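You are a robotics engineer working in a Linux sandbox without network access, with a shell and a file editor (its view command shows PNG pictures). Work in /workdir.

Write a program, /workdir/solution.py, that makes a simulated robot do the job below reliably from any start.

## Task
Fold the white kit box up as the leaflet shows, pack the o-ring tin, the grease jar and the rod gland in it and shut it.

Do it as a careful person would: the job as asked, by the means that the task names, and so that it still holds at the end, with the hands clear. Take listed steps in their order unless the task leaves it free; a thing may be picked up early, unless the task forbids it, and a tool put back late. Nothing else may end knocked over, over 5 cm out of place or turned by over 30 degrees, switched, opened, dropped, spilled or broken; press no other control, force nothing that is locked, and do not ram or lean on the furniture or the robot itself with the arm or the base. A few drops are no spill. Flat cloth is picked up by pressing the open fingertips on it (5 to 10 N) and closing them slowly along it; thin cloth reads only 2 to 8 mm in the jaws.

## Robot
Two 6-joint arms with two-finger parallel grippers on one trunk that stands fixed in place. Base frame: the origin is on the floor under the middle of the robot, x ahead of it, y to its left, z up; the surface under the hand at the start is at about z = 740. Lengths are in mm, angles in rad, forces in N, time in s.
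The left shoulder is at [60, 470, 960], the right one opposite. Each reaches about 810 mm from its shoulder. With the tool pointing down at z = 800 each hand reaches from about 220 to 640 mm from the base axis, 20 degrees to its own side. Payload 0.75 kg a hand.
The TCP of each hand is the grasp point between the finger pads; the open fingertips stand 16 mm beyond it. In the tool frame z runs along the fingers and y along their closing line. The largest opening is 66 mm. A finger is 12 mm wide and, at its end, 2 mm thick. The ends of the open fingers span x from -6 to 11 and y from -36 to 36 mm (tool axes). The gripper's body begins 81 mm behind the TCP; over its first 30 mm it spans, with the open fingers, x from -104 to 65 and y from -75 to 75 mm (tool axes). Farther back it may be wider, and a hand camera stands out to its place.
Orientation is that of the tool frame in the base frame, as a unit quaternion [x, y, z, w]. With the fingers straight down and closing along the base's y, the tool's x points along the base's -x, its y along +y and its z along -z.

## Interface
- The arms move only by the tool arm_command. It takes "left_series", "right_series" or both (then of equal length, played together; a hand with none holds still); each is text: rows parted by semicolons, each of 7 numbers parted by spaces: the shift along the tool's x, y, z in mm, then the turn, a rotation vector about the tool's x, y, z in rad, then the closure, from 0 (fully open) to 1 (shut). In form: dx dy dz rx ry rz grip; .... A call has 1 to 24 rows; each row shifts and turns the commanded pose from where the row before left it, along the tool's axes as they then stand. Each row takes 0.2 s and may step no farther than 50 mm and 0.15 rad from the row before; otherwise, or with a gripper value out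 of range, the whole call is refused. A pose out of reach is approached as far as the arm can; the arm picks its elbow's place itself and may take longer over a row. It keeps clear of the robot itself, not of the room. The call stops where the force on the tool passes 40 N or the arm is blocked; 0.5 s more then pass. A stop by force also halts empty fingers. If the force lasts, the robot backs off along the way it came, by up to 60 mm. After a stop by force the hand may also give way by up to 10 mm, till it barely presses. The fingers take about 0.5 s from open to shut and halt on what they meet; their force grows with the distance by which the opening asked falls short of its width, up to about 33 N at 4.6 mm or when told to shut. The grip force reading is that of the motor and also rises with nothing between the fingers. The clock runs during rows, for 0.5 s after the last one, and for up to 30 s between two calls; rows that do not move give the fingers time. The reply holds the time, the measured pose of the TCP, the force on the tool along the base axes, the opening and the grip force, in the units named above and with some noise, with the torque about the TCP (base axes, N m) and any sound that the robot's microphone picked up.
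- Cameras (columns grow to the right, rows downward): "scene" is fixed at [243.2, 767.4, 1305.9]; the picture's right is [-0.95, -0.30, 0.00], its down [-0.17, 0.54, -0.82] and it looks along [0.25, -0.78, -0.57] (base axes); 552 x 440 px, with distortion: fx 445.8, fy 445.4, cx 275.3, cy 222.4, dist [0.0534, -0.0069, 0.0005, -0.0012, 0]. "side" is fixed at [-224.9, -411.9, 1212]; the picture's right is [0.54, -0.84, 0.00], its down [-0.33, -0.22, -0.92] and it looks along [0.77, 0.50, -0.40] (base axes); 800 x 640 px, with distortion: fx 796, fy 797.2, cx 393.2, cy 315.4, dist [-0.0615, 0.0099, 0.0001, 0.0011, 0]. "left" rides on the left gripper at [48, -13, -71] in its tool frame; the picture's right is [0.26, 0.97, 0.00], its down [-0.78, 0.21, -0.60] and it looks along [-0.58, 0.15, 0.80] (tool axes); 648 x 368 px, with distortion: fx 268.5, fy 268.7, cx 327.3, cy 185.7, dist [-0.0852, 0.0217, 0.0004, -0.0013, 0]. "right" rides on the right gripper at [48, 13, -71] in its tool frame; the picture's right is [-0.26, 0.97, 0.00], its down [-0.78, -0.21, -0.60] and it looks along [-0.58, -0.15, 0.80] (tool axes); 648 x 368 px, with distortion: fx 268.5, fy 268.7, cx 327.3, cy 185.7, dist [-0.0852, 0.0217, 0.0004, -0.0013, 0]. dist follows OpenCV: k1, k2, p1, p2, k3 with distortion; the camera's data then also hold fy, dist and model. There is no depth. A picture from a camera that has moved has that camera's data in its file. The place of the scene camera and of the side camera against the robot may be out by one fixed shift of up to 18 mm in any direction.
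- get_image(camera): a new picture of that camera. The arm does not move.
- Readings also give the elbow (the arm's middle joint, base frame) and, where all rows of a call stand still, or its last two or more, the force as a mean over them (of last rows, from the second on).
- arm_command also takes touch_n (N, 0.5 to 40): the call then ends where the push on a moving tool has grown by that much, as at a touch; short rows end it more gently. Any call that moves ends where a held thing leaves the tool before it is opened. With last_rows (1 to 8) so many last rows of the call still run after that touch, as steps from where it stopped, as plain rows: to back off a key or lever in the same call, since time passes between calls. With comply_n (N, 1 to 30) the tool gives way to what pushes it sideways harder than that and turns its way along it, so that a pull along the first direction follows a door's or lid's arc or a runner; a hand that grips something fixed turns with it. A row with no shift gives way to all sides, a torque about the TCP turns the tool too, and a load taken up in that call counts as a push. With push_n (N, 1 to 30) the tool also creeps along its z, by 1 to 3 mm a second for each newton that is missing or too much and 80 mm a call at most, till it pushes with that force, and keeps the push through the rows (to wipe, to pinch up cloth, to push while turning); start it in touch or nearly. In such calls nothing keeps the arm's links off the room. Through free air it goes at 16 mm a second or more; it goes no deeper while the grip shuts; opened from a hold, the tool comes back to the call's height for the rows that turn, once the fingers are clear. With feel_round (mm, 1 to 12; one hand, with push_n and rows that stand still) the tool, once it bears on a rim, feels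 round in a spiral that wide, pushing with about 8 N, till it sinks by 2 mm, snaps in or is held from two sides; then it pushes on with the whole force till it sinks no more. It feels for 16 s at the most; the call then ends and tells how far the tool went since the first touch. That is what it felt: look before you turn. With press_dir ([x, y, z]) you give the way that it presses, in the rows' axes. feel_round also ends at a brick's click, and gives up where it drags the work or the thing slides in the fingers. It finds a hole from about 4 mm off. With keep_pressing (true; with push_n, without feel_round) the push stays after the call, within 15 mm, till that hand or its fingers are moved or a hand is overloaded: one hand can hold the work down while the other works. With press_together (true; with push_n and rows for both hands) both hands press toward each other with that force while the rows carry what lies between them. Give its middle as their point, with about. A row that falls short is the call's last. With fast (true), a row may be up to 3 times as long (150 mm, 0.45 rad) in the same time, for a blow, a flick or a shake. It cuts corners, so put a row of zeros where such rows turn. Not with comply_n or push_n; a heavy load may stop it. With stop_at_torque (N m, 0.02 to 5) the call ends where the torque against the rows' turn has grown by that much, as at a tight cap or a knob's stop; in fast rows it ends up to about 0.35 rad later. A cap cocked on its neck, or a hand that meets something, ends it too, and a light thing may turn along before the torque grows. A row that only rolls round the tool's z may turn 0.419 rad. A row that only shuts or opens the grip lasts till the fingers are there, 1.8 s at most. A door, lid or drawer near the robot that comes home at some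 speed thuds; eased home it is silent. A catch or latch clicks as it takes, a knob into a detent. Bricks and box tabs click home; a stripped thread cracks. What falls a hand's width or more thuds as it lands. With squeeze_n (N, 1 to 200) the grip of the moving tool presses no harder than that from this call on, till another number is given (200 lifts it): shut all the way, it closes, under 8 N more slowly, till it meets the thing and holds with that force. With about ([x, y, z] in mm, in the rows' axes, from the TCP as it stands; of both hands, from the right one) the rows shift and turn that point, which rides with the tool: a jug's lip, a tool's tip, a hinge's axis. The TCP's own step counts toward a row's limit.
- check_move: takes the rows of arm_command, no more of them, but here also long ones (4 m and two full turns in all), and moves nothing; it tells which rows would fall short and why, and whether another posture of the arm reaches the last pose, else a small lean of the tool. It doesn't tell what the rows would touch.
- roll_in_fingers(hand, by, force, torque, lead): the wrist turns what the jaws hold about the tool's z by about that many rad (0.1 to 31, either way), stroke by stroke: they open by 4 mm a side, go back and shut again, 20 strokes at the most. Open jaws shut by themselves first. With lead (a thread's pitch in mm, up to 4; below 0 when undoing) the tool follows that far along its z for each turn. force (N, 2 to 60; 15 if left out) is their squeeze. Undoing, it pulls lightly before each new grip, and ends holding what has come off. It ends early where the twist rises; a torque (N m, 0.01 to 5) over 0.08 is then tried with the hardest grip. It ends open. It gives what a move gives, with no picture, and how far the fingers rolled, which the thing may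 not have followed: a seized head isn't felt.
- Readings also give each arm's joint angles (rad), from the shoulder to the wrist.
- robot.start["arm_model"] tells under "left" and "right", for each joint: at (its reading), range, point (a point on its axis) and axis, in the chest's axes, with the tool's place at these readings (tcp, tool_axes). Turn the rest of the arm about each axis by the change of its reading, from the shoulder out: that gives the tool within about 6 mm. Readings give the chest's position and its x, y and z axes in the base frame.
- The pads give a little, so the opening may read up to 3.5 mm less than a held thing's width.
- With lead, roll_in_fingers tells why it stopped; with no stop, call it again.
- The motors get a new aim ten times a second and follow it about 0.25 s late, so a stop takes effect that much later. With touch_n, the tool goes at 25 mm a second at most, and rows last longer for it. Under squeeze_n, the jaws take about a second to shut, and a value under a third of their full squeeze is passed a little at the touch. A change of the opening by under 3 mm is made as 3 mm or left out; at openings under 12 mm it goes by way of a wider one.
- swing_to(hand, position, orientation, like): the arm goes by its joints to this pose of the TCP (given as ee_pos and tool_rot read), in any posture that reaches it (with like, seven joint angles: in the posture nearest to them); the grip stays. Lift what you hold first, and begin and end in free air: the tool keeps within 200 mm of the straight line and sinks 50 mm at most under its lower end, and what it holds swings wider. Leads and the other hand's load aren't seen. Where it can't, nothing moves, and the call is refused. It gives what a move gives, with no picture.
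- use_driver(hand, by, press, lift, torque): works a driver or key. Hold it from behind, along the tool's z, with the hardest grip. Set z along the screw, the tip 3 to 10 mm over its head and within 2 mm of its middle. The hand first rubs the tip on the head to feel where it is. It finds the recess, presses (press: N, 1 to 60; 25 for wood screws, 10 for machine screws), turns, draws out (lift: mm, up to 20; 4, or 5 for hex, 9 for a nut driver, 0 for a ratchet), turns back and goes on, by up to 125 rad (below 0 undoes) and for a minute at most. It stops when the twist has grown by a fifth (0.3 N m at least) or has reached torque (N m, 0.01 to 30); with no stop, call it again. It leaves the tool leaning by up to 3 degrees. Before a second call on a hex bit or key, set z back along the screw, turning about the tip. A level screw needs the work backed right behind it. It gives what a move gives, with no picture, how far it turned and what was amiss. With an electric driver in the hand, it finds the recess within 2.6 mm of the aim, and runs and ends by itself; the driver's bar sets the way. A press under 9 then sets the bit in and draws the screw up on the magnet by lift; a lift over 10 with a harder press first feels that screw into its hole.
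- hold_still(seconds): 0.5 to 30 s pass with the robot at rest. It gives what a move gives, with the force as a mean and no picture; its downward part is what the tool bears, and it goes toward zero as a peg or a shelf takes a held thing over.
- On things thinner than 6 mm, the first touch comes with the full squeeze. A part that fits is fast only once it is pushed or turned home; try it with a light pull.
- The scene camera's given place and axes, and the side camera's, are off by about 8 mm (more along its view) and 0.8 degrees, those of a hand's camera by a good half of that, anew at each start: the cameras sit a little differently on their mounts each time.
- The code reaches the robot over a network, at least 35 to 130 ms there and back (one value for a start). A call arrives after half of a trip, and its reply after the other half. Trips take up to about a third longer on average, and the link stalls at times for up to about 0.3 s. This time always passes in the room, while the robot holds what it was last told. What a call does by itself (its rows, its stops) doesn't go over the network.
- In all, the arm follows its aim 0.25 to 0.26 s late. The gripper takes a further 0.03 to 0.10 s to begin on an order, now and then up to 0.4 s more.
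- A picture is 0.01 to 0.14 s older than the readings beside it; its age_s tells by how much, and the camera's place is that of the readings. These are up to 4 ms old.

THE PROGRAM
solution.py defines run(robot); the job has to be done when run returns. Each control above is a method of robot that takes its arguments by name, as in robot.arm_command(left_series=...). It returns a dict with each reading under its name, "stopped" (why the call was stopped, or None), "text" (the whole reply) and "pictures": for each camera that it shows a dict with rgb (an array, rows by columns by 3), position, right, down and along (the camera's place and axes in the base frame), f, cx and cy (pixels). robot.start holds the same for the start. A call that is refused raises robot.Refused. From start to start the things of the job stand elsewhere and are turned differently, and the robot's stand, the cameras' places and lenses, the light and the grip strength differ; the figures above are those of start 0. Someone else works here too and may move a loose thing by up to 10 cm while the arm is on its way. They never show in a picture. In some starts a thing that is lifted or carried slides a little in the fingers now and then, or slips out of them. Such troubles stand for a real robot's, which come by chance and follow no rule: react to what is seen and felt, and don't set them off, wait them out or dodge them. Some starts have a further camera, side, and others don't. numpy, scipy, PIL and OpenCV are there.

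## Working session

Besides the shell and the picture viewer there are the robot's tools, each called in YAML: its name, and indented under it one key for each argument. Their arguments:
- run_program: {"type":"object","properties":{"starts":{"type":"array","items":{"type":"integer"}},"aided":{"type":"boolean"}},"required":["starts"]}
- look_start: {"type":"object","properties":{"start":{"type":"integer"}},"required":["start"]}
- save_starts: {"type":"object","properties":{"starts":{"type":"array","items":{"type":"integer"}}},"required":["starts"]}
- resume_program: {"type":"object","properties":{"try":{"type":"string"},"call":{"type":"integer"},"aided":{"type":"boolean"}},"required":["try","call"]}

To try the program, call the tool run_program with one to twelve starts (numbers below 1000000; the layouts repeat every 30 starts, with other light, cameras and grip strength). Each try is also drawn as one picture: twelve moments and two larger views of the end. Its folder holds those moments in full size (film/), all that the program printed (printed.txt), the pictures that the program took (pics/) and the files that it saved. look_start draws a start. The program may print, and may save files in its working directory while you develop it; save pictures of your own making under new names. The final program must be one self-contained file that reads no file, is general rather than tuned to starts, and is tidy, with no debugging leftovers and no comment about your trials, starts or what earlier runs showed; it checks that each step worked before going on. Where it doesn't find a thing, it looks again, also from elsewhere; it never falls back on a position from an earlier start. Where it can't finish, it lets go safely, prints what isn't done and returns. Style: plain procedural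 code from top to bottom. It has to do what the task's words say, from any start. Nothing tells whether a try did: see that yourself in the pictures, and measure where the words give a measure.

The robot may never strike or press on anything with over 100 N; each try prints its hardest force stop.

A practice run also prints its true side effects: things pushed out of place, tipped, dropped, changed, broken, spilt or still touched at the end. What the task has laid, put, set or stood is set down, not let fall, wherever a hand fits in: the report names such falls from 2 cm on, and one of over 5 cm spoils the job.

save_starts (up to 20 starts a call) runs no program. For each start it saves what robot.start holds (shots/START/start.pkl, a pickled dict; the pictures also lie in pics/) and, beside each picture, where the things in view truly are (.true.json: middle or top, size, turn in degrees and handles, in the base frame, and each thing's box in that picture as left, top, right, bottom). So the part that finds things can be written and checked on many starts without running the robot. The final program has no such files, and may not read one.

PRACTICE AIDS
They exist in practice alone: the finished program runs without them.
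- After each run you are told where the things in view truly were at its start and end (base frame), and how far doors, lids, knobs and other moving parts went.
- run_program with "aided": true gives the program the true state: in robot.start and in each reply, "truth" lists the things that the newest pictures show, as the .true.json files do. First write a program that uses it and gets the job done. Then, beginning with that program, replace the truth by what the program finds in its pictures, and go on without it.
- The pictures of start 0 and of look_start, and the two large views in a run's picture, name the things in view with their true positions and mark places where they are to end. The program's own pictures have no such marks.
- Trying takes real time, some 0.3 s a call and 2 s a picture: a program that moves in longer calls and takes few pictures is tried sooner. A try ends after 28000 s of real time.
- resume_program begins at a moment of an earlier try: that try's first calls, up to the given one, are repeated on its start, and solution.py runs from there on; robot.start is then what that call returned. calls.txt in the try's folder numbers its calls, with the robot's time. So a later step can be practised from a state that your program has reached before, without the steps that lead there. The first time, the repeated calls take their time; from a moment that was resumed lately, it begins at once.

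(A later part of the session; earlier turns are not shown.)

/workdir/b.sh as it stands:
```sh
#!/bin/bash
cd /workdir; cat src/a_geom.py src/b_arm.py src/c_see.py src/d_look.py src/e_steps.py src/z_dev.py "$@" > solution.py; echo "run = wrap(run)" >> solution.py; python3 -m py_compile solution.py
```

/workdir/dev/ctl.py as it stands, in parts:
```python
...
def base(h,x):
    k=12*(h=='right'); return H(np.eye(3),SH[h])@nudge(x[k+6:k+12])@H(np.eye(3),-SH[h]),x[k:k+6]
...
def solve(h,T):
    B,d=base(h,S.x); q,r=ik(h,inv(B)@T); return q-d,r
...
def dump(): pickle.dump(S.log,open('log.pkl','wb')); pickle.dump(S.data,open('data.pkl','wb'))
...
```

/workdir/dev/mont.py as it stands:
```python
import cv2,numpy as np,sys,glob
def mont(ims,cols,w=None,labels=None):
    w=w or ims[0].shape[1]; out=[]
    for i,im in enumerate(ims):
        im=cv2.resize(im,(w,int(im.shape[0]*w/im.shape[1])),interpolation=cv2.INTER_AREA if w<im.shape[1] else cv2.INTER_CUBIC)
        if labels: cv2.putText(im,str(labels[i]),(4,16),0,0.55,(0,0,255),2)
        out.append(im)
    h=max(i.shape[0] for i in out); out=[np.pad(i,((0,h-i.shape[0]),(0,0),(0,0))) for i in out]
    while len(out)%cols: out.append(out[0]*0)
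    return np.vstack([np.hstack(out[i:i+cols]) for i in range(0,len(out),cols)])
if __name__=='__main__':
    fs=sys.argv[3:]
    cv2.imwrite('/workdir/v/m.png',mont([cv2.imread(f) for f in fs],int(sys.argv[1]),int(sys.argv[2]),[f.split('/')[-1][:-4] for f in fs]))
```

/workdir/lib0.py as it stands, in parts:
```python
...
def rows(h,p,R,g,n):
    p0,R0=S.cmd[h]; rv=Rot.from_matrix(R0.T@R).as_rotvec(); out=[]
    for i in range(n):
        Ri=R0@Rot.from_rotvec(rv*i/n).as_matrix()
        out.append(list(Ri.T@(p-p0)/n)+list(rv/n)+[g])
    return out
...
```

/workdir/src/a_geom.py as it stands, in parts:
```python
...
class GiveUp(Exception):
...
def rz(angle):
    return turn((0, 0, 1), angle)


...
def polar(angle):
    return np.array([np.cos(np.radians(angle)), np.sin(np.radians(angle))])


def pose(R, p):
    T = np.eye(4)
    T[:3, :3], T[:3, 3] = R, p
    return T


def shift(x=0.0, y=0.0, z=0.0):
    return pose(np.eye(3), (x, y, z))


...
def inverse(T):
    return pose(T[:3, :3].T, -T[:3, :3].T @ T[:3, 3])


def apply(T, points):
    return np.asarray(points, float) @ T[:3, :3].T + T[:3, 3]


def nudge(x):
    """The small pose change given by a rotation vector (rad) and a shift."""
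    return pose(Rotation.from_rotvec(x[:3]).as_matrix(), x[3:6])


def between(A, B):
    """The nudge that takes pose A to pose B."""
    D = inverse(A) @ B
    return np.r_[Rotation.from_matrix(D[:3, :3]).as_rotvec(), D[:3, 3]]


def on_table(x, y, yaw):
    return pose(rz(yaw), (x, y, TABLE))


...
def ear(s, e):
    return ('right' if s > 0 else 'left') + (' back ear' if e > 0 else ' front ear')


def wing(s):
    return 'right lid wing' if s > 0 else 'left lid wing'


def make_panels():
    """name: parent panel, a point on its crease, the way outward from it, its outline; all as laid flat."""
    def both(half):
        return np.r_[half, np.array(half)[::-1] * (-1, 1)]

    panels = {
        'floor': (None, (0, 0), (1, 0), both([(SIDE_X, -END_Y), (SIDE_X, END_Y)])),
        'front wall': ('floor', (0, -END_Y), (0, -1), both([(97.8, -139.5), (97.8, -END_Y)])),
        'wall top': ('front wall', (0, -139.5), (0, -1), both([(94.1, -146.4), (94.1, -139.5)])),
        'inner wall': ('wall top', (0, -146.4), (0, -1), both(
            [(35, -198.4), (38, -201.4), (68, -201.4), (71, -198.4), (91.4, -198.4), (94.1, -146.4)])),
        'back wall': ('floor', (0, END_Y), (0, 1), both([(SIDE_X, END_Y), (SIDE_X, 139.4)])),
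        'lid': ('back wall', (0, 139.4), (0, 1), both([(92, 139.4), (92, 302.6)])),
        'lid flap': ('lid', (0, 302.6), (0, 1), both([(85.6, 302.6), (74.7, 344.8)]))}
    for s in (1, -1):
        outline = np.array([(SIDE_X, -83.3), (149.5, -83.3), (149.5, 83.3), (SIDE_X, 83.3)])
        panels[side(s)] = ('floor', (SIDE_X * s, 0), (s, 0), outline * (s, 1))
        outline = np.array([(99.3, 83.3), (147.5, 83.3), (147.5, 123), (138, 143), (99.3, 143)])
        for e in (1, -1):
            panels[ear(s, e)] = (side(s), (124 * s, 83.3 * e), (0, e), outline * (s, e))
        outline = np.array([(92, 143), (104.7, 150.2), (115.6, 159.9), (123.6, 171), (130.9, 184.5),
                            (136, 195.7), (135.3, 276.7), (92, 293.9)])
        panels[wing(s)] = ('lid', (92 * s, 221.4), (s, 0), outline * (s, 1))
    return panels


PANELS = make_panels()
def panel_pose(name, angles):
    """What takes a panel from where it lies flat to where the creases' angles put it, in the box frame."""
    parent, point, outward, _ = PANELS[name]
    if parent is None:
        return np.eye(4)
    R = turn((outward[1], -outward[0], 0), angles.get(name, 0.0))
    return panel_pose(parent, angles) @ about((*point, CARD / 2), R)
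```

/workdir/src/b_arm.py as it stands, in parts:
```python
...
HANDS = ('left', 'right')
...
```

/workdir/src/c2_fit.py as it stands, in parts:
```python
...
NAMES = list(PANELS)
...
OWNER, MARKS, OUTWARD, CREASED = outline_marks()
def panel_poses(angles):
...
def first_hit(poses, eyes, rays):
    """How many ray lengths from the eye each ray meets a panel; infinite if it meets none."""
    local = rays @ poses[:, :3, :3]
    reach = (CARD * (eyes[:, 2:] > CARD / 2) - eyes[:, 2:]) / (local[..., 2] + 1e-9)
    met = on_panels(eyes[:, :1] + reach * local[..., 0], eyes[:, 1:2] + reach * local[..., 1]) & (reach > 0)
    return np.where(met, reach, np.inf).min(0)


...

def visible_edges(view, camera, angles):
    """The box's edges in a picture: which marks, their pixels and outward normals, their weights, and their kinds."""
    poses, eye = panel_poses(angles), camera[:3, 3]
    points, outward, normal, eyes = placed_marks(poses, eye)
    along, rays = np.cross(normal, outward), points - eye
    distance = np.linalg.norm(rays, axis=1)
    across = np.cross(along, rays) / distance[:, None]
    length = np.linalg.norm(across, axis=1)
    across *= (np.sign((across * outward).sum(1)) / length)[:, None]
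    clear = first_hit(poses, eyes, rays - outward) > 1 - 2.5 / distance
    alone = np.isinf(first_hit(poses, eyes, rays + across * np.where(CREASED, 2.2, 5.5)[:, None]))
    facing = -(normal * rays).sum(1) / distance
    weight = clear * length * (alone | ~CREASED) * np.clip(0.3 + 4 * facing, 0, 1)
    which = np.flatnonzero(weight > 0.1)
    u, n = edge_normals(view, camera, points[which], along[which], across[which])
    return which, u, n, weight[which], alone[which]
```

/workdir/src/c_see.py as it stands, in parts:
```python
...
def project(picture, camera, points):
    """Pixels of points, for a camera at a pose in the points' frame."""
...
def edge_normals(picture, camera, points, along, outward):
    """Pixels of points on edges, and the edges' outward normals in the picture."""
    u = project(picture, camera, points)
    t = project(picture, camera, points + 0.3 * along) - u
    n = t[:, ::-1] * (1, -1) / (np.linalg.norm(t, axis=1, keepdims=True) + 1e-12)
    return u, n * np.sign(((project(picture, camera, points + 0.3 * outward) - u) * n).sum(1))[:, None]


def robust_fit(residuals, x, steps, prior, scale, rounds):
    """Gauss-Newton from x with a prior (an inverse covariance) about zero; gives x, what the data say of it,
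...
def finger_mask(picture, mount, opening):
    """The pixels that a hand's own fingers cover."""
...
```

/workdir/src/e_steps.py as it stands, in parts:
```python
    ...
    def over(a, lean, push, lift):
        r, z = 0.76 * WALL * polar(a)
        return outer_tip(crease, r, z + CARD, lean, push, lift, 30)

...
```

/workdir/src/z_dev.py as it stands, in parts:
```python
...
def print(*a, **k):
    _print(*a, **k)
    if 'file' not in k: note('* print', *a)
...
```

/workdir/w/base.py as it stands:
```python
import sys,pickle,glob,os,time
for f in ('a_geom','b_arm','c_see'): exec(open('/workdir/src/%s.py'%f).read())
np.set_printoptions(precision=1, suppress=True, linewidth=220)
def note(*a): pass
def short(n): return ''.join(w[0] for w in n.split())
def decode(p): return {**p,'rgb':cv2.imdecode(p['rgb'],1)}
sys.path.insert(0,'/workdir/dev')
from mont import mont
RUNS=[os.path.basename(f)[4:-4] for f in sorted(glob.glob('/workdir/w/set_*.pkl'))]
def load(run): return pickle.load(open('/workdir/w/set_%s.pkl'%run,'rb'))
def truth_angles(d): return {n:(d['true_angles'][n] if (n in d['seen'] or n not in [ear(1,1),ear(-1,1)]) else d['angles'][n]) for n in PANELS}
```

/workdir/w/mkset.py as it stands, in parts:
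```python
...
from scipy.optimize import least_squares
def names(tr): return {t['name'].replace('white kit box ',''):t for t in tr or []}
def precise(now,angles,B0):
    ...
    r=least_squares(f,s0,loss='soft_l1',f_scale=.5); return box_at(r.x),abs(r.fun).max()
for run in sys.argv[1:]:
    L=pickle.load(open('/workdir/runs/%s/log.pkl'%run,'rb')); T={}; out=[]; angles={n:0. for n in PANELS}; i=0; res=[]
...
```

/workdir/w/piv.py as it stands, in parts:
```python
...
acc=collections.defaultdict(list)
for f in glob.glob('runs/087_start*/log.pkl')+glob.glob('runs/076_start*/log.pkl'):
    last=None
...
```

```bash
cd /workdir && cat > w/feat3.py <<'E'
exec(open('/workdir/w/base.py').read()); exec(open('/workdir/src/c2_fit.py').read())
np.set_printoptions(precision=2)
L,Q,alone,cre,own=pickle.load(open('w/prof.pkl','rb')); c=28
for name,m in (('sil cut',alone&~cre),('sil crease',alone&cre),('inner',~alone)):
    print(name,m.sum()); print(' Q',np.median(Q[m][:,c-8:c+13:2],0)); print(' L',np.median(L[m][:,c-8:c+13:2],0))
    rise=Q[m][:,5:]-Q[m][:,:-5]; step=abs(L[m][:,5:]-L[m][:,:-5]); k=c-3
    w=slice(k-4,k+5)
    print(' peak at',np.percentile((rise[:,w]/.1+step[:,w]/.15).argmax(1)/2-2,[10,50,90]),'mean',((rise[:,w]/.1+step[:,w]/.15).argmax(1)/2-2.25).mean())
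    for nm,x in (('rise',rise),('step',step)):
        print(' ',nm,'edge',np.percentile(x[:,k-2:k+3].max(1),[5,15,50,85]),'inside',np.percentile(x[:,k-16:k-11].max(1),[50,75,90,97]),'outside',np.percentile(x[:,k+13:k+18].max(1),[50,75,90,97]))
    print('  inner Q',np.percentile(Q[m][:,c-5],[50,85,95,99]),'inner L',np.percentile(L[m][:,c-5],[1,5,15,50]),'outer Q',np.percentile(Q[m][:,c+14],[5,10,25,50]))
E
python3 w/feat3.py
```

```text
sil cut 69162
 Q [0.   0.01 0.02 0.05 0.11 0.21 0.3  0.35 0.36 0.37 0.37]
 L [-0.06 -0.06 -0.09 -0.18 -0.35 -0.52 -0.61 -0.62 -0.61 -0.6  -0.59]
 peak at [-0.5  0.5  1.5] mean 0.28551805904976724
  rise edge [0.04 0.12 0.23 0.28] inside [0.   0.01 0.01 0.02] outside [0.01 0.01 0.02 0.04]
  step edge [0.15 0.26 0.45 0.6 ] inside [0.02 0.05 0.13 0.26] outside [0.03 0.05 0.09 0.31]
  inner Q [0.01 0.03 0.07 0.12] inner L [-0.89 -0.55 -0.31 -0.07] outer Q [0.02 0.13 0.24 0.37]
sil crease 9357
 Q [0.03 0.04 0.05 0.09 0.17 0.27 0.34 0.37 0.38 0.39 0.39]
 L [-0.38 -0.4  -0.44 -0.51 -0.62 -0.73 -0.8  -0.79 -0.78 -0.76 -0.74]
 peak at [-1.   0.5  1.5] mean 0.0617452174842364
  rise edge [0.07 0.12 0.22 0.28] inside [0.   0.01 0.02 0.07] outside [0.01 0.02 0.03 0.04]
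  step edge [0.12 0.17 0.36 0.5 ] inside [0.05 0.08 0.18 0.42] outside [0.04 0.06 0.09 0.18]
  inner Q [0.04 0.1  0.15 0.35] inner L [-1.43 -0.93 -0.81 -0.41] outer Q [0.11 0.26 0.36 0.39]
inner 29601
 Q [0.02 0.02 0.02 0.03 0.04 0.03 0.02 0.01 0.01 0.   0.  ]
 L [-0.29 -0.29 -0.29 -0.32 -0.36 -0.38 -0.32 -0.25 -0.2  -0.17 -0.15]
 peak at [-1.  0.  2.] mean -0.019264551873247524
  rise edge [-0.02 -0.01  0.02  0.08] inside [0.   0.01 0.01 0.02] outside [0.   0.01 0.02 0.12]
  step edge [0.06 0.1  0.21 0.38] inside [0.05 0.08 0.12 0.24] outside [0.04 0.1  0.18 0.35]
  inner Q [0.02 0.04 0.07 0.16] inner L [-1.05 -0.8  -0.58 -0.29] outer Q [-0.02 -0.01 -0.    0.  ]
```

```bash
cd /workdir && grep -l "truth moved" runs/*/log.txt | wc -l; python3 - <<'E'
s=open('/workdir/src/c2_fit.py').read()
s=s.replace('''def visible_edges(view, camera, angles):
    """The box's edges in a picture: which marks, their pixels and outward normals, their weights, and their kinds."""
    poses, eye = panel_poses(angles), camera[:3, 3]
''','''def visible_edges(eye, poses):
    """The edges that an eye sees: marks, points, directions along and across, weights, and which are outline."""
''')
s=s.replace('''    u, n = edge_normals(view, camera, points[which], along[which], across[which])
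    return which, u, n, weight[which], alone[which]
''','''    return which, points[which], along[which], across[which], weight[which], alone[which]


def as_view(picture, camera, hidden):
    """A picture with its camera's pose and its tones: log brightness, and brownness, which is zero on white card."""
    rgb = np.log(cv2.GaussianBlur(picture['rgb'].astype(np.float32), (0, 0), 0.7) + 8)
    light, brown = rgb.mean(2), rgb[..., 0] - rgb[..., 2]
    tones = np.dstack([light, brown - np.median(brown[light > np.percentile(light, 94)])])
    tones[hidden] = np.nan
    return {**picture, 'camera': camera, 'tones': tones}


def tones_at(view, pixels):
    return cv2.remap(view['tones'], pixels.astype(np.float32), None, cv2.INTER_LINEAR, borderValue=(np.nan,) * 4)


def edge_evidence(view, u, n, alone, offsets):
    """At offsets across edges: how much speaks for a card's edge there (below 0: against), and how sharp it is."""
    inside, outside = (tones_at(view, u[:, None] + n[:, None] * (offsets + k)[:, None]) for k in (-1.25, 1.25))
    step, rise = abs(outside - inside)[..., 0] / 0.3, (outside - inside)[..., 1] / 0.16
    evidence = np.where(alone[:, None], np.minimum(step, 0.55) - 0.55, np.minimum(step, 0.75) - 0.42)
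    evidence += np.clip(rise, 0, 0.6) - np.clip(7 * (inside[..., 1] - 0.16), 0, 0.7)
    return np.nan_to_num(evidence), np.nan_to_num(step + rise)


def support(views, box, angles):
    """For each panel, how much speaks for its edges in the views, and how much of them is in sight."""
    poses, sums = panel_poses(angles), np.zeros((2, len(NAMES)))
    for view in views:
        camera = inverse(box) @ view['camera']
        which, points, along, across, weight, alone = visible_edges(camera[:3, 3], poses)
        u, n = edge_normals(view, camera, points, along, across)
        offsets = np.arange(-2.0, 3.0)
        evidence = edge_evidence(view, u, n, alone, offsets)[0]
        weight = weight * evidence.all(1)
        sums += [np.bincount(OWNER[which], w, len(NAMES)) for w in (weight * (evidence - 0.03 * offsets ** 2).max(1), weight)]
    return sums


def search_box(views, box, angles, spans, step):
    """The place within spans (turn, x, y) of a box's pose where its outline has white within and brown without."""
    grid = np.mgrid[[slice(-span, span + 0.1, s) for span, s in zip(spans, (step / 2.5, step, step))]].reshape(3, -1).T
    cos, sin = polar(grid[:, :1])
    score = -np.linalg.norm(grid / spans, axis=1)
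    for view in views:
        _, points, _, across, weight, alone = visible_edges((inverse(box) @ view['camera'])[:3, 3], panel_poses(angles))
        brown = []
        for k in (-0.7, 0.7):
            x, y, z = ((points + k * step * across)[alone][::2] @ box[:3, :3].T).T
            moved = np.dstack(np.broadcast_arrays(cos * x - sin * y + grid[:, 1:2], sin * x + cos * y + grid[:, 2:], z))
            brown.append(np.clip(tones_at(view, project(view, view['camera'], moved + box[:3, 3]))[..., 1], 0.04, 0.24))
        score += np.nan_to_num(brown[1] - brown[0]) @ weight[alone][::2] * 5
    yaw, x, y = grid[score.argmax()]
    return shift(x, y) @ box @ pose(rz(yaw), 0)


def refine_box(views, box, angles, spreads, reaches):
    """Fit the box's pose and its creases' angles (to within their spreads) to the edges found near the model's."""
    names = [name for name in NAMES[1:] if spreads.get(name)]

    def state(x):
        bent = {**angles, **{name: angles[name] + d for name, d in zip(names, x[3:])}}
        placed = box @ pose(rz(x[0]), (x[1], x[2], 0))
        cameras = [inverse(placed) @ v['camera'] @ nudge(d) for v, d in zip(views, x[3 + len(names):].reshape(-1, 6))]
        return placed, bent, cameras

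    def residuals(x):
        _, bent, cameras = state(x)
        poses = panel_poses(bent)
        return np.concatenate([((project(view, camera, (poses[OWNER[which], :3] @ marks)[..., 0]) - u) * n).sum(1)
                               for view, camera, (which, marks, u, n) in zip(views, cameras, found)])

    spread = np.r_[5, 15, 15, [spreads[name] for name in names], np.tile([0.001] * 3 + [0.3] * 3, len(views))]
    x = np.zeros(len(spread))
    for reach in reaches:
        _, bent, cameras = state(x)
        poses, found, offsets = panel_poses(bent), [], np.arange(-reach, reach + 0.1, 0.5)
        for view, camera in zip(views, cameras):
            which, points, along, across, weight, alone = visible_edges(camera[:3, 3], poses)
            u, n = edge_normals(view, camera, points, along, across)
            evidence, sharpness = edge_evidence(view, u, n, alone, offsets)
            best = (evidence + 0.1 * np.minimum(sharpness, 4) - 0.25 * (offsets / reach) ** 2).argmax(1)
            near = np.maximum(sharpness, 1e-3) ** 4 * (abs(offsets - offsets[best][:, None]) < 1.6)
            u += n * (near @ offsets / near.sum(1) - 0.25 * alone)[:, None]
            trust = weight * np.clip(evidence[np.arange(len(u)), best] / 0.6, 0, 1)
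            marks = np.linalg.solve(poses[OWNER[which]], np.c_[points, np.ones(len(u))][..., None])
            found.append((which, marks, u, n * np.sqrt(trust)[:, None]))
        x = robust_fit(residuals, x, spread / 100, np.diag(0.5 / spread) ** 2 * 16, max(0.7, reach / 4), 1)[0]
    return state(x)[:2]


# name: the least and the greatest angle, and the step in which they are searched
SWEEPS = {**{name: (0, 110, 5) for name in NAMES}, **{ear(s, e): (-70, 115, 4) for s in (1, -1) for e in (1, -1)},
          'front wall': (0, 93, 2.5), 'back wall': (0, 92, 1.5), 'lid': (-4, 96, 2)}


def sweep(views, box, angles, name, expected, stubborn):
    """The angle of a crease that fits best; leaving the expected one costs up to stubborn."""
    def merit(angle):
        cost = stubborn * min(1, abs(angle - expected) / 25)
        return support(views, box, {**angles, name: angle})[0].sum() - cost

    return max([angles[name], *np.arange(*SWEEPS[name])], key=merit)


def fit_box(views, box, guesses, unsure):
    """The box's pose and angles, starting from guesses at the angles; and the share of support that they find."""
    spreads, fits = {name: 10 if name in unsure else 2 for name in NAMES}, []
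    for angles in guesses:
        placed = search_box(views, search_box(views, box, angles, (24, 135, 135), 15), angles, (6, 15, 15), 5)
        placed, angles = refine_box(views, placed, angles, spreads, (7, 4, 3))
        for _ in range(2):
            evidence, seen = support(views, placed, angles)
            for i in np.flatnonzero(evidence < 0.25 * seen - 0.5):
                if i:
                    angles[NAMES[i]] = sweep(views, placed, angles, NAMES[i], guesses[0][NAMES[i]], 3 if NAMES[i] in unsure else 8)
            placed, angles = refine_box(views, placed, angles, spreads, (4, 2))
        evidence, seen = support(views, placed, angles).sum(1)
        fits.append((evidence - 3 * bool(fits), placed, angles, evidence / (seen + 1)))
    return max(fits, key=lambda fit: fit[0])[1:]
''')
open('/workdir/src/c2_fit.py','w').write(s)
E
cat > w/ev.py <<'E'
import os
os.environ['OMP_NUM_THREADS']=os.environ['OPENBLAS_NUM_THREADS']='1'
exec(open('/workdir/w/base.py').read()); exec(open('/workdir/src/c2_fit.py').read())
cv2.setNumThreads(1)
from multiprocessing import Pool
def views_of(d): return [as_view(decode(v['pic']),v['camera'],finger_mask(decode(v['pic']),v['mount'],v['opening'])) for v in d['views'] if v['hand'] in HANDS]
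def one(run):
    out=[]; prev=None
    for d in [d for d in load(run) if d['kind']=='look']:
        tr=truth_angles(d); before={**d['angles'],**{n:(prev or tr)[n] for n in d['unsure']}}; prev=tr
        if CALLS and d['call'] not in CALLS: continue
        t0=time.time(); views=views_of(d)
        box,angles,q=guess_fit(views,d['box'],d['angles'],before,d['unsure'])
        ev,seen=support(views,d['true_box'],tr).sum(1)
        out.append(dict(run=run,call=d['call'],box=box,angles=angles,q=q,qt=ev/(seen+1),gain=support(views,box,angles)[0].sum()-ev,off=between(d['true_box'],box)[2:5]*(57.3,1,1),true=tr,seen=d['seen'],unsure=d['unsure'],t=time.time()-t0))
    return out
def guess_fit(views,box,angles,before,unsure): return fit_box(views,box,[angles]+[before]*bool(unsure),unsure)
if os.path.exists('/workdir/w/over.py'): exec(open('/workdir/w/over.py').read())
CALLS=[int(a) for a in sys.argv[1:] if a.isdigit()]
if __name__=='__main__':
    runs=[a for a in sys.argv[1:] if not a.isdigit()] or [r for r in RUNS]
    R=sum(Pool(2).map(one,runs,1),[]); pickle.dump(R,open('w/res.pkl','wb'))
    exec(open('/workdir/w/rep.py').read())
E
cat > w/rep.py <<'E'
if 'R' not in globals():
    exec(open('/workdir/w/base.py').read()); R=pickle.load(open('w/res.pkl','rb'))
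def errs(r):
    e={n:r['angles'][n]-r['true'][n] for n in PANELS if n!='floor' and (n in r['seen'] or n==ear(1,1)) and n not in('wall top','inner wall')}
    e['inner wall']=sum(r['angles'][n]-r['true'][n] for n in('wall top','inner wall')); return e
off=np.array([r['off'] for r in R]); np.set_printoptions(precision=2)
print(len(R),'t %.1f'%np.mean([r['t'] for r in R]),'off mean',off.mean(0),'p50',np.percentile(abs(off),50,0),'p95',np.percentile(abs(off),95,0),'q',np.percentile([r['q'] for r in R],[0,5,50]))
print(' '.join('%s %.1f/%.1f'%(short(n),*np.percentile([abs(errs(r).get(n,0)) for r in R],[75,98])) for n in errs(R[0])|errs(R[-1])))
k=0
for r in R:
    bad={n:e for n,e in errs(r).items() if abs(e)>(3 if n in('back wall','lid') else 9 if 'ear' in n or n=='inner wall' else 5)}
    if bad or abs(r['off'][0])>1.2 or abs(r['off'][1:]).max()>2.5:
        k+=1
        if k<=int(os.environ.get('N',30)): print(r['run'],r['call'],'%.1f %.1f %.1f'%tuple(r['off']),'q %.2f gain %.0f'%(r['q'],r['gain']),' '.join('%s:%.0f%+.0f'%(short(n),r['true'][n],e) for n,e in bad.items()))
print('bad',k)
E
time python3 w/ev.py 087_start6 076_start2
```

```text
0
60 t 0.8 off mean [ 0.04 -0.41  0.78] p50 [0.09 0.42 0.92] p95 [0.26 1.12 1.47] q [0.4  0.43 0.52]
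bw 0.5/1.2 l 0.9/2.0 lf 0.5/1.3 rs 0.3/1.0 rbe 1.0/12.6 rlw 1.4/1.9 ls 0.6/1.5 lbe 1.2/2.3 lfe 1.1/3.2 llw 0.9/8.5 iw 1.9/9.0 rfe 1.1/2.2
087_start6 277 0.1 0.2 1.3 q 0.52 gain 5 llw:1+14
087_start6 441 -0.2 -0.5 1.2 q 0.44 gain 6 iw:90-32
087_start6 546 0.0 -0.1 1.4 q 0.44 gain 13 iw:94+9
087_start6 622 0.0 -0.2 1.1 q 0.60 gain 7 l:92-4 llw:89+10
076_start2 290 -0.2 -0.1 1.1 q 0.57 gain 15 rbe:0-31
076_start2 309 0.2 -0.2 0.6 q 0.57 gain 14 rbe:0-15
bad 6
real	0m27.773s
user	0m46.595s
sys	0m2.268s
```

```bash
cd /workdir && time N=60 python3 w/ev.py
```

```text
643 t 0.8 off mean [-0.34 -1.17  0.46] p50 [0.14 0.54 0.89] p95 [0.39 1.41 1.78] q [-0.4   0.39  0.51]
fw 1.2/3.2 bw 0.4/1.6 l 0.7/3.4 lf 0.8/2.3 rbe 0.9/31.4 rlw 1.2/2.0 ls 0.7/1.8 lbe 1.0/2.9 lfe 1.2/4.5 llw 0.9/7.5 iw 2.7/34.0 rs 0.0/1.7 rfe 1.2/4.2
060_start0 319 -0.2 0.2 0.6 q 0.51 gain 11 rbe:0-26
060_start0 508 -0.1 0.3 1.4 q 0.42 gain 5 iw:90-36
060_start0 659 -0.1 -0.3 1.0 q 0.43 gain 11 iw:94-44
060_start0 684 -0.2 -0.4 0.4 q 0.58 gain 5 l:93-4 llw:89-7
060_start21 290 0.2 -0.5 0.6 q 0.54 gain 12 rbe:0-31
060_start21 485 0.2 -1.1 1.8 q 0.39 gain 11 iw:90+9
060_start21 635 0.2 -0.3 0.5 q 0.60 gain 2 l:93-3 llw:88-6
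060_start3 331 -0.2 -0.1 0.9 q 0.53 gain 10 rbe:0-31
060_start3 500 -0.2 -0.4 1.5 q 0.43 gain 10 iw:90-37
060_start3 605 -0.1 -1.0 1.6 q 0.47 gain 12 iw:92-10
060_start3 677 0.2 -1.5 2.1 q 0.37 gain -18 l:41-44 lf:70+24 rlw:88+5 llw:89+10
060_start3 703 0.1 -0.6 0.6 q 0.36 gain -22 l:75+13 rs:91-11 llw:90-8
060_start3 721 -0.1 -1.1 3.2 q 0.36 gain -49 fw:90-5 l:44+46 lf:71+23
060_start9 251 -0.1 -0.4 1.1 q 0.52 gain 11 rbe:0-32
060_start9 420 -0.1 -1.3 1.7 q 0.42 gain 11 iw:89-30
060_start9 571 -0.1 -1.1 0.7 q 0.42 gain 19 iw:93-44
060_start9 596 -0.2 -1.0 0.4 q 0.58 gain 5 l:93-4 llw:89+9
062_start1 475 0.3 -0.4 1.5 q 0.45 gain 8 iw:90-37
062_start1 487 0.2 -0.8 1.3 q 0.46 gain 6 iw:90+9
062_start1 545 0.1 -0.5 0.7 q 0.44 gain 7 iw:91+9
062_start1 654 0.5 -2.3 2.5 q 0.34 gain -60 l:45+47 lf:71+17 llw:89-5 iw:91+9
062_start12 309 0.1 -0.7 1.0 q 0.54 gain 8 rbe:0-34
062_start12 504 0.1 -0.7 1.4 q 0.39 gain 9 bw:33-3 l:-1+4 rlw:0+6 iw:91+9
062_start12 663 0.2 -0.9 1.3 q 0.58 gain -3 llw:89+10
062_start26 268 -0.1 0.3 0.3 q 0.57 gain 14 rbe:0-35
062_start26 287 0.0 0.7 0.9 q 0.59 gain 18 rbe:0-17
062_start26 480 0.1 0.5 0.8 q 0.49 gain 6 iw:88-30
062_start26 665 0.0 0.0 0.5 q 0.61 gain 15 llw:89+9
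062_start7 267 -0.3 -0.2 1.0 q 0.58 gain 14 rbe:0-29
062_start7 436 -0.5 -1.4 1.7 q 0.43 gain 21 iw:108+9
062_start7 457 -0.4 -1.5 1.0 q 0.44 gain 20 iw:108+10
062_start7 519 -0.4 -0.4 -0.1 q 0.46 gain 1 iw:90-21
069_start4 225 -0.2 0.2 0.9 q 0.54 gain 13 rbe:0-33
069_start4 394 -0.1 -0.6 1.9 q 0.41 gain 17 iw:96+9
069_start4 406 -0.3 -1.0 1.3 q 0.43 gain 10 iw:96+10
069_start4 420 -0.3 -0.9 1.5 q 0.39 gain 22 iw:99+10
069_start4 475 -0.2 -0.9 1.0 q 0.44 gain 24 iw:98+9
069_start4 591 -0.3 -1.2 1.3 q 0.59 gain 9 l:93-3 llw:89-6
069_start5 254 0.0 -0.0 0.9 q 0.53 gain 12 rbe:0-34
069_start5 273 0.1 -0.6 1.4 q 0.56 gain 10 rbe:0-18
069_start5 486 -0.0 -0.6 0.7 q 0.41 gain 10 iw:106+11
069_start5 511 -0.2 -1.4 1.0 q 0.40 gain 19 iw:108+9
069_start5 533 -81.0 25.5 -24.6 q -0.40 gain 113 fw:53+38 bw:-6+88 rlw:0+71 iw:65+68
069_start5 544 -11.3 -109.6 -123.4 q -0.38 gain 82 fw:53-51 rs:91+14 ls:88-87 lbe:89-27
069_start5 555 -18.9 -50.1 21.4 q -0.19 gain 147 fw:53+32 rs:91-29 rlw:0+6 iw:65+59
069_start5 566 -19.0 -62.1 -7.8 q -0.25 gain 138 fw:53+37 bw:-6+30 rs:91-28 rbe:88-90 ls:88+7 iw:65+59
069_start5 577 -19.5 -62.7 -8.3 q -0.25 gain 137 fw:53+37 bw:-6+30 rs:91-29 rbe:88-88 ls:88+6 iw:65+59
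069_start5 588 -19.6 -66.8 -22.9 q -0.33 gain 99 bw:-6+34 rs:91-28 rbe:88-89 ls:88-17
069_start5 599 -19.7 -66.5 -23.6 q -0.31 gain 102 bw:-6+31 rs:91-29 rbe:88-87 ls:88-89
069_start5 610 -19.6 -66.9 -24.3 q -0.27 gain 120 bw:-6+31 rs:91-29 rbe:88-87 ls:88-17
076_start13 224 -0.3 -0.5 1.4 q 0.52 gain 13 rbe:0-34
076_start13 243 -0.4 -0.4 1.0 q 0.54 gain 16 rbe:0-16
076_start2 290 -0.2 -0.1 1.1 q 0.57 gain 15 rbe:0-31
076_start2 309 0.2 -0.2 0.6 q 0.57 gain 14 rbe:0-15
076_start5 252 -0.0 -0.3 0.6 q 0.53 gain 14 rbe:0-32
076_start5 271 -0.1 0.2 0.6 q 0.55 gain 17 rbe:0-14
076_start5 510 -0.0 -0.8 0.9 q 0.42 gain 6 iw:90-37
076_start5 536 0.0 -1.2 1.4 q 0.37 gain 15 iw:92+9
076_start5 661 0.1 -0.9 1.0 q 0.44 gain 14 iw:92-44
076_start5 691 0.1 -0.9 0.6 q 0.60 gain 4 llw:90+11
bad 80
real	4m23.478s
user	8m1.029s
sys	0m21.846s
```

```bash
cd /workdir && rm w/set_069_start5.pkl && python3 - <<'E'
exec(open('/workdir/w/base.py').read()); R=[r for r in pickle.load(open('w/res.pkl','rb')) if r['run']!='069_start5']
np.set_printoptions(precision=2)
def stage(a): return 'shut' if a['lid']>30 else 'lid' if a['lid flap']>40 else 'back' if a['back wall']>20 else 'latched' if a['front wall']>80 else 'front' if a['front wall']>30 else 'ears' if a['left front ear']>60 else 'sides' if a['left side']>60 else 'flat'
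for s in ('flat','sides','ears','front','latched','back','lid','shut'):
    o=np.array([r['off'] for r in R if stage(r['true'])==s]); print(s,len(o),np.median(o,0),o.std(0))
for run in RUNS: print(run,np.median([r['off'] for r in R if r['run']==run],0),end='; ')
E
cat > w/bias.py <<'E'
exec(open('/workdir/w/base.py').read()); exec(open('/workdir/src/c2_fit.py').read())
import collections
acc=collections.defaultdict(list); offsets=np.arange(-3,3.1,.5)
for run in RUNS:
    for d in [d for d in load(run) if d['kind']=='look'][1::2]:
        for v in d['views'][:2]:
            p=decode(v['pic']); view=as_view(p,v['camera'],finger_mask(p,v['mount'],v['opening'])); cam=inverse(d['true_box'])@v['camera']; A=truth_angles(d)
            poses=panel_poses(A); which,points,along,across,weight,alone=visible_edges(cam[:3,3],poses)
            u,n=edge_normals(view,cam,points,along,across); ev,sh=edge_evidence(view,u,n,alone,offsets)
            best=(ev+.1*np.minimum(sh,4)).argmax(1); near=np.maximum(sh,1e-3)**4*(abs(offsets-offsets[best][:,None])<1.6); o=near@offsets/near.sum(1)
            out=(poses[OWNER[which],:3,:3]@OUTWARD[which][...,None])[...,0]; ray=points-cam[:3,3]; dist=np.linalg.norm(ray,axis=1); c=-(out*ray).sum(1)/dist
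            for k in np.flatnonzero((ev.max(1)>.3)&(weight>.4)):
                acc['crease' if CREASED[which[k]] else 'cut' if alone[k] else 'inner', int(np.clip(c[k]*3+3,0,5))].append((o[k],o[k]*dist[k]/268))
                if alone[k] and not CREASED[which[k]] and abs(c[k])<.3: acc['P',v['hand'],short(NAMES[OWNER[which[k]]]),*np.round(OUTWARD[which[k],:2]).astype(int)].append((o[k],o[k]*dist[k]/268))
np.set_printoptions(precision=2)
for k in sorted(acc,key=str):
    if len(acc[k])>500: print(*k,len(acc[k]),np.median(acc[k],0),end=' | ')
E
python3 w/bias.py
```

```text
flat 162 [ 0.07 -0.71  0.42] [0.2  0.52 0.62]
sides 190 [-0.03 -0.21  1.  ] [0.17 0.46 0.5 ]
ears 38 [-0.09 -0.4   0.98] [0.17 0.51 0.53]
front 59 [-0.12 -0.52  0.64] [0.19 0.59 0.7 ]
latched 42 [-0.13 -0.45  1.08] [0.21 0.63 0.57]
back 16 [ 0.05 -0.75  1.46] [0.16 0.53 0.3 ]
lid 81 [-0.04 -0.73  1.19] [0.15 0.51 0.44]
shut 22 [ 0.05 -0.6   0.99] [0.19 0.63 0.84]
060_start0 [-0.02 -0.27  0.65]; 060_start21 [ 0.22 -0.84  0.87]; 060_start3 [-0.07 -0.41  1.14]; 060_start9 [-0.15 -0.9   0.94]; 062_start1 [ 0.2  -0.5   1.33]; 062_start12 [ 0.09 -0.42  1.06]; 062_start26 [ 0.03 -0.15  0.51]; 062_start7 [-0.31 -0.69  0.56]; 069_start2 [ 0.17 -1.08  0.65]; 069_start4 [-0.25 -0.72  1.31]; 069_start8 [-0.12 -0.6   0.16]; 076_start13 [-0.34 -0.46  0.89]; 076_start2 [ 0.04 -0.64  0.66]; 076_start5 [ 0.06 -0.33  0.73]; 076_start8 [-0.16 -0.11  0.12]; 087_start10 [ 0.03 -0.41 -0.03]; 087_start11 [-0.03 -0.55  1.4 ]; 087_start13 [-0.16 -0.58  1.39]; 087_start14 [0.22 0.45 0.64]; 087_start2 [-0.08 -1.21  1.07]; 087_start6 [ 0.05 -0.21  1.02]; P left bw -1 0 1329 [0.39 0.63] | P left iw -1 0 1468 [0.55 1.26] | P left iw 1 0 904 [0. 0.] | P left lbe -1 0 524 [0.61 0.97] | P left llw -1 0 1760 [1.11 1.62] | P left llw 0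 1 970 [1.9  2.72] | P left ls -1 0 1464 [0.64 1.16] | P left rlw 0 1 1344 [1.48 2.32] | P right fw -1 0 1159 [0.6  0.83] | P right iw -1 0 1263 [0.12 0.16] | P right iw 0 -1 2968 [-0.57 -0.77] | P right lf -1 0 1235 [0.71 1.86] | P right llw -1 0 1634 [0.89 2.1 ] | P right ls -1 0 1397 [0.58 0.99] | P right rlw 1 -1 583 [0.5  1.16] | P right rlw 1 0 1257 [0.63 1.52] | crease 0 7330 [0.12 0.22] | crease 1 1231 [0.15 0.25] | crease 2 1256 [0.5  0.84] | crease 3 1475 [-0.22 -0.38] | cut 0 15375 [0.35 0.87] | cut 1 18290 [0.28 0.54] | cut 2 17385 [0.51 0.96] | cut 3 13930 [0.48 0.82] | cut 4 12159 [-0.01 -0.01] | cut 5 8026 [0.16 0.26] | inner 0 1537 [0.22 0.38] | inner 1 3249 [-0.57 -1.04] | inner 2 4129 [-0.59 -1.04] | inner 3 4189 [-0.24 -0.43] | inner 4 6060 [0.03 0.06] | inner 5 4710 [-0.37 -0.56] | 
```

```bash
cd /workdir && cat > w/piv2.py <<'E'
exec(open('/workdir/w/base.py').read())
import collections
from scipy.optimize import least_squares
src=open('w/mkset.py').read(); exec(src[src.index('def names'):src.index('for run in sys')])
np.set_printoptions(precision=2)
acc=collections.defaultdict(list)
for f in glob.glob('runs/087_start*/log.pkl')+glob.glob('runs/076_start*/log.pkl')+glob.glob('runs/06[02]_start*/log.pkl'):
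    for e in pickle.load(open(f,'rb'))[::2]:
        T=names(e['truth'])
        if 'white kit box' not in T or T['white kit box']['tilt']: continue
        b=T['white kit box']; A={n:t['now'] for n,t in T.items() if 'now' in t}; B,r=precise(T,A,on_table(*b['centre'][:2],b['yaw']))
        if not r or r>1: continue
        for n,t in T.items():
            if 'pivot' in t:
                chain=[];p=n
                while p!='floor': chain.append(p);p=PANELS[p][0]
                if all(c in A for c in chain):
                    acc[n].append(np.r_[apply(inverse(B@panel_pose(n,A)),[t['centre'],t['pivot'],*t.get('handles',[t['centre']])[:1]]).ravel()])
for k in sorted(acc): print(k,len(acc[k]),np.mean(acc[k],0))
E
python3 w/piv2.py
```

```text
back wall 1094 [ -0.01 113.25   1.43   0.02  86.61   1.37  -0.01 113.25   1.43]
front wall 1650 [   0.01 -113.26    1.54   -0.    -86.54    1.36    0.01 -113.26    1.54]
inner wall 1609 [   0.03 -172.45    1.47   -0.02 -146.33    1.42    0.   -190.62    1.47]
left back ear 1179 [-123.12  112.55    1.4  -123.98   83.21    1.42 -112.58  135.22    1.4 ]
left front ear 1413 [-123.11 -112.62    1.43 -124.01  -83.27    1.42 -112.58 -135.25    1.41]
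left lid wing 670 [-112.64  224.68    1.52  -92.    221.38    1.13 -128.99  237.05    1.46]
left side 1442 [-123.16   -0.02    1.39  -96.61    0.      1.37 -123.16   -0.02    1.39]
lid 991 [ -0.02 221.23   1.19  -0.02 139.59   1.21  -0.02 221.23   1.19]
lid flap 533 [  0.03 324.7    1.48   0.   302.61   1.06  -0.02 339.54   1.46]
right back ear 540 [123.07 112.57   1.54 123.91  83.24   1.55 118.85 135.26   1.52]
right front ear 756 [ 123.11 -112.6     1.49  124.    -83.32    1.5   118.9  -135.28    1.53]
right lid wing 502 [112.64 224.65   1.61  91.98 221.28   1.19 128.98 237.12   1.56]
right side 847 [123.16   0.     1.45  96.49  -0.01   1.4  123.16   0.     1.45]
wall top 1634 [   0.01 -143.14    1.43    0.02 -139.57    1.57    0.01 -143.14    1.43]
```

```bash
cd /workdir && cat > w/bias2.py <<'E'
exec(open('/workdir/w/base.py').read()); exec(open('/workdir/src/c2_fit.py').read())
from scipy.sparse import coo_matrix
offsets=np.arange(-3,3.1,.5); rows=[]
def key(k):
    n=short(NAMES[OWNER[k]]); m=MARKS[k]; o=OUTWARD[k]
    if n[0] in 'lr' and n not in('l','lf'): n=n[1:]
    sx=np.sign(m[0]); sy=np.sign(m[1]) if n in('s','be','fe') else 1
    return 'crease' if CREASED[k] else '%s(%.2f,%.2f)'%(n.replace('be','e').replace('fe','e'),o[0]*sx+0,o[1]*sy+0)
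KEY=np.array([key(k) for k in range(len(OWNER))]); keys=sorted(set(KEY)); KI=np.array([keys.index(k) for k in KEY])
for run in RUNS:
    for d in [d for d in load(run) if d['kind'] in('look','glance')][1::2]:
        if d['kind']=='glance' and d['unsure']: continue
        for v in d['views'][:2]:
            p=decode(v['pic']); view=as_view(p,v['camera'],finger_mask(p,v['mount'],v['opening'])); cam=inverse(d['true_box'])@v['camera']; A=truth_angles(d)
            poses=panel_poses(A); which,points,along,across,weight,alone=visible_edges(cam[:3,3],poses)
            u,n=edge_normals(view,cam,points,along,across); ev,sh=edge_evidence(view,u,n,alone,offsets)
            best=(ev+.1*np.minimum(sh,4)).argmax(1); near=np.maximum(sh,1e-3)**4*(abs(offsets-offsets[best][:,None])<1.6); o=near@offsets/near.sum(1)
            out=(poses[OWNER[which],:3,:3]@OUTWARD[which][...,None])[...,0]; g=((project(view,cam,points+out)-u)*n).sum(1)
            ok=(ev.max(1)>.3)&(weight>.4); rows.append(np.c_[KI[which],g,o,alone][ok])
r=np.concatenate(rows); A=np.zeros((len(r),len(keys)+2),np.float32); A[np.arange(len(r)),r[:,0].astype(int)]=r[:,1]; A[:,-2]=r[:,3]; A[:,-1]=1-r[:,3]; w=np.ones(len(r),np.float32)
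for _ in range(5):
    x=np.linalg.solve((A.T*w)@A+np.eye(A.shape[1])*3,(A.T*w)@r[:,2]); e=r[:,2]-A@x; w=(1/(1+e**2)).astype(np.float32)
print(' | '.join('%s %d %.1f'%(k,(r[:,0]==i).sum(),x[i]) for i,k in enumerate(keys)),x[-2:].round(2).tolist(),np.median(abs(e)))
E
python3 w/bias2.py
```

```text
bw(1.00,0.00) 6793 -0.1 | crease 12409 0.4 | e(-1.00,0.00) 9792 -0.5 | e(0.00,1.00) 8544 0.4 | e(0.90,0.43) 5846 0.1 | e(1.00,0.00) 9987 0.2 | fw(1.00,0.00) 5354 0.2 | iw(-0.71,-0.71) 1113 -0.4 | iw(0.00,-1.00) 13244 -0.9 | iw(0.71,-0.71) 1118 -0.1 | iw(1.00,-0.05) 8696 0.1 | l(0.00,1.00) 1178 0.4 | l(1.00,0.00) 1170 0.1 | lf(0.00,1.00) 7972 1.1 | lf(0.97,0.25) 5194 0.8 | lw(0.37,0.93) 6601 1.6 | lw(0.49,-0.87) 2114 -0.3 | lw(0.66,-0.75) 2081 0.7 | lw(0.81,-0.58) 2102 0.5 | lw(0.88,-0.48) 2054 0.6 | lw(0.91,-0.41) 2019 0.7 | lw(1.00,0.01) 9840 0.9 | s(1.00,0.00) 22173 0.2 | wt(1.00,0.00) 1327 0.4 [0.18, -0.28] 0.5051155699279237
```

```bash
cd /workdir && python3 - <<'E'
s=open('src/a_geom.py').read()
s=s.replace("[(35, -198.4), (38, -201.4), (68, -201.4), (71, -198.4), (91.4, -198.4), (94.1, -146.4)]","[(35, -197.8), (38, -200.8), (68, -200.8), (71, -197.8), (91.4, -197.8), (94.1, -146.4)]")
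s=s.replace("both([(85.6, 302.6), (74.7, 344.8)])","both([(86.3, 302.6), (75.3, 346)])")
s=s.replace("""[(92, 143), (104.7, 150.2), (115.6, 159.9), (123.6, 171), (130.9, 184.5),
                            (136, 195.7), (135.3, 276.7), (92, 293.9)])""","""[(92, 143), (104.7, 150.2), (116, 159.4), (124, 170.7), (136.8, 195.3), (136.2, 278), (92, 295.6)])""")
open('src/a_geom.py','w').write(s)
s=open('src/c2_fit.py').read()
s=s.replace('''    alone = np.isinf(first_hit(poses, eyes, rays + across * np.where(CREASED, 2.2, 5.5)[:, None]))
    facing = -(normal * rays).sum(1) / distance
    weight = clear * length * (alone | ~CREASED) * np.clip(0.3 + 4 * facing, 0, 1)
''','''    gap = (first_hit(poses, eyes, rays + across * np.where(CREASED, 2.2, 5.5)[:, None]) - 1) * distance
    alone, facing = np.isinf(gap), -(normal * rays).sum(1) / distance
    weight = clear * length * (alone | ~CREASED) * np.clip(0.3 + 4 * facing, 0, 1) * np.clip(gap / 25, 0.3, 1)
''')
s=s.replace("- 0.25 * alone)","- np.where(alone, 0.2, -0.3))").replace("3 if NAMES[i] in unsure else 8","4 if NAMES[i] in unsure else 10")
open('src/c2_fit.py','w').write(s)
s=open('w/ev.py').read()
s=s.replace("return fit_box(views,box,[angles]+[before]*bool(unsure),unsure)","return fit_box(views,box,[angles]+[before,{**angles,**{n:max(before[n],.62*(angles[n]-10)) for n in unsure}}]*bool(unsure),unsure)")
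open('w/ev.py','w').write(s)
s=open('w/rep.py').read()
s=s.replace("(n in r['seen'] or n==ear(1,1))","(n in r['seen'] or n==ear(1,1) and r['true'][n]>1)").replace("    e['inner wall']=sum","    if 'lid' in e and r['true']['lid']>80: e['lid']+=r['angles']['back wall']-r['true']['back wall']; e.pop('back wall',0); e.pop(wing(1),0); e.pop(wing(-1),0)\n    e['inner wall']=sum")
s=s.replace("9 if 'ear' in n or n=='inner wall' else 5","14 if n=='inner wall' else 9 if 'ear' in n else 5")
open('w/rep.py','w').write(s)
E
N=45 python3 w/ev.py
```

```text
610 t 1.0 off mean [-0.05 -0.45  0.14] p50 [0.14 0.54 0.44] p95 [0.36 1.25 1.26] q [0.34 0.44 0.53]
fw 1.1/2.7 bw 0.4/1.4 l 0.8/1.7 lf 0.6/2.6 rlw 0.5/1.5 ls 0.7/1.6 lbe 1.5/3.5 lfe 1.2/4.7 llw 0.5/1.1 iw 1.8/10.1 rs 0.0/1.3 rbe 0.5/1.6 rfe 0.7/4.4
060_start3 703 0.2 -0.7 0.6 q 0.37 gain -24 l:75+13 rs:91-11 llw:90-8
060_start3 721 -0.1 -1.1 3.1 q 0.35 gain -55 l:44+45 lf:71+23
060_start9 420 -0.2 -1.4 1.1 q 0.46 gain 7 iw:89-38
062_start1 475 0.2 -0.6 0.7 q 0.43 gain 16 iw:90-125
062_start1 501 0.2 -0.7 0.9 q 0.45 gain 22 bw:33-3 l:-1+4
062_start1 654 0.0 -1.1 -0.2 q 0.55 gain 9 l:45+6
062_start12 478 -0.1 -1.0 0.5 q 0.47 gain 9 iw:88-38
076_start2 474 -0.1 -1.5 0.1 q 0.44 gain 4 iw:27+19
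076_start5 510 -0.1 -0.9 0.4 q 0.47 gain 1 iw:90-26
076_start8 472 -0.3 -0.5 -0.0 q 0.50 gain 2 iw:90-28
087_start10 534 -0.2 -0.4 -0.2 q 0.47 gain 9 iw:90-38
087_start11 464 -0.1 1.1 1.1 q 0.38 gain 3 iw:90-27
087_start14 507 -0.0 0.1 0.9 q 0.49 gain -2 iw:90-30
087_start2 445 -0.2 -1.5 0.6 q 0.51 gain 1 iw:92-40
bad 14
```

```bash
cd /workdir && cat > w/ov.py <<'E'
exec(open('/workdir/w/base.py').read()); exec(open('/workdir/src/c2_fit.py').read())
def overlay(view,box,angles,z=2.2,half=260):
    cam=inverse(box)@view['camera']; which,points,along,across,weight,alone=visible_edges(cam[:3,3],panel_poses(angles))
    u,n=edge_normals(view,cam,points,along,across); ev=edge_evidence(view,u,n,alone,np.arange(-2.,3))[0].max(1)
    im=cv2.resize(view['rgb'][...,::-1],None,fx=z,fy=z,interpolation=cv2.INTER_CUBIC)
    for a,e in zip((u+.5)*z-.5,ev):
        if abs(a).max()<3000: cv2.circle(im,tuple((a*16).astype(int)),24,(0,200,0) if e>.1 else (0,0,255),-1,cv2.LINE_AA,4)
    c=np.clip((np.median(u,0)*z).astype(int),(half,half),(int(648*z)-half,int(368*z)-half)); return im[c[1]-half:c[1]+half,c[0]-half:c[0]+half].copy()
if __name__=='__main__':
    R=pickle.load(open('w/res.pkl','rb')); ims=[]
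    for a in sys.argv[1:]:
        run,call=a.split(':'); d=[d for d in load(run) if d['call']==int(call)][0]; r=[r for r in R if r['run']==run and r['call']==int(call)][0]
        print({short(n):(round(r['angles'][n]),round(r['true'][n]),round(d['angles'][n])) for n in d['unsure']})
        for v in d['views'][:2]:
            p=decode(v['pic']); ims.append(overlay(as_view(p,v['camera'],finger_mask(p,v['mount'],v['opening'])),r['box'],r['angles']))
    cv2.imwrite('v/m.png',mont(ims,2))
E
python3 w/ov.py 060_start3:703 060_start3:721
```

```text
{'lf': (90, 94, 90), 'rlw': (90, 90, 90), 'llw': (82, 90, 90), 'l': (88, 75, 90), 'bw': (92, 90, 90)}
{}
```

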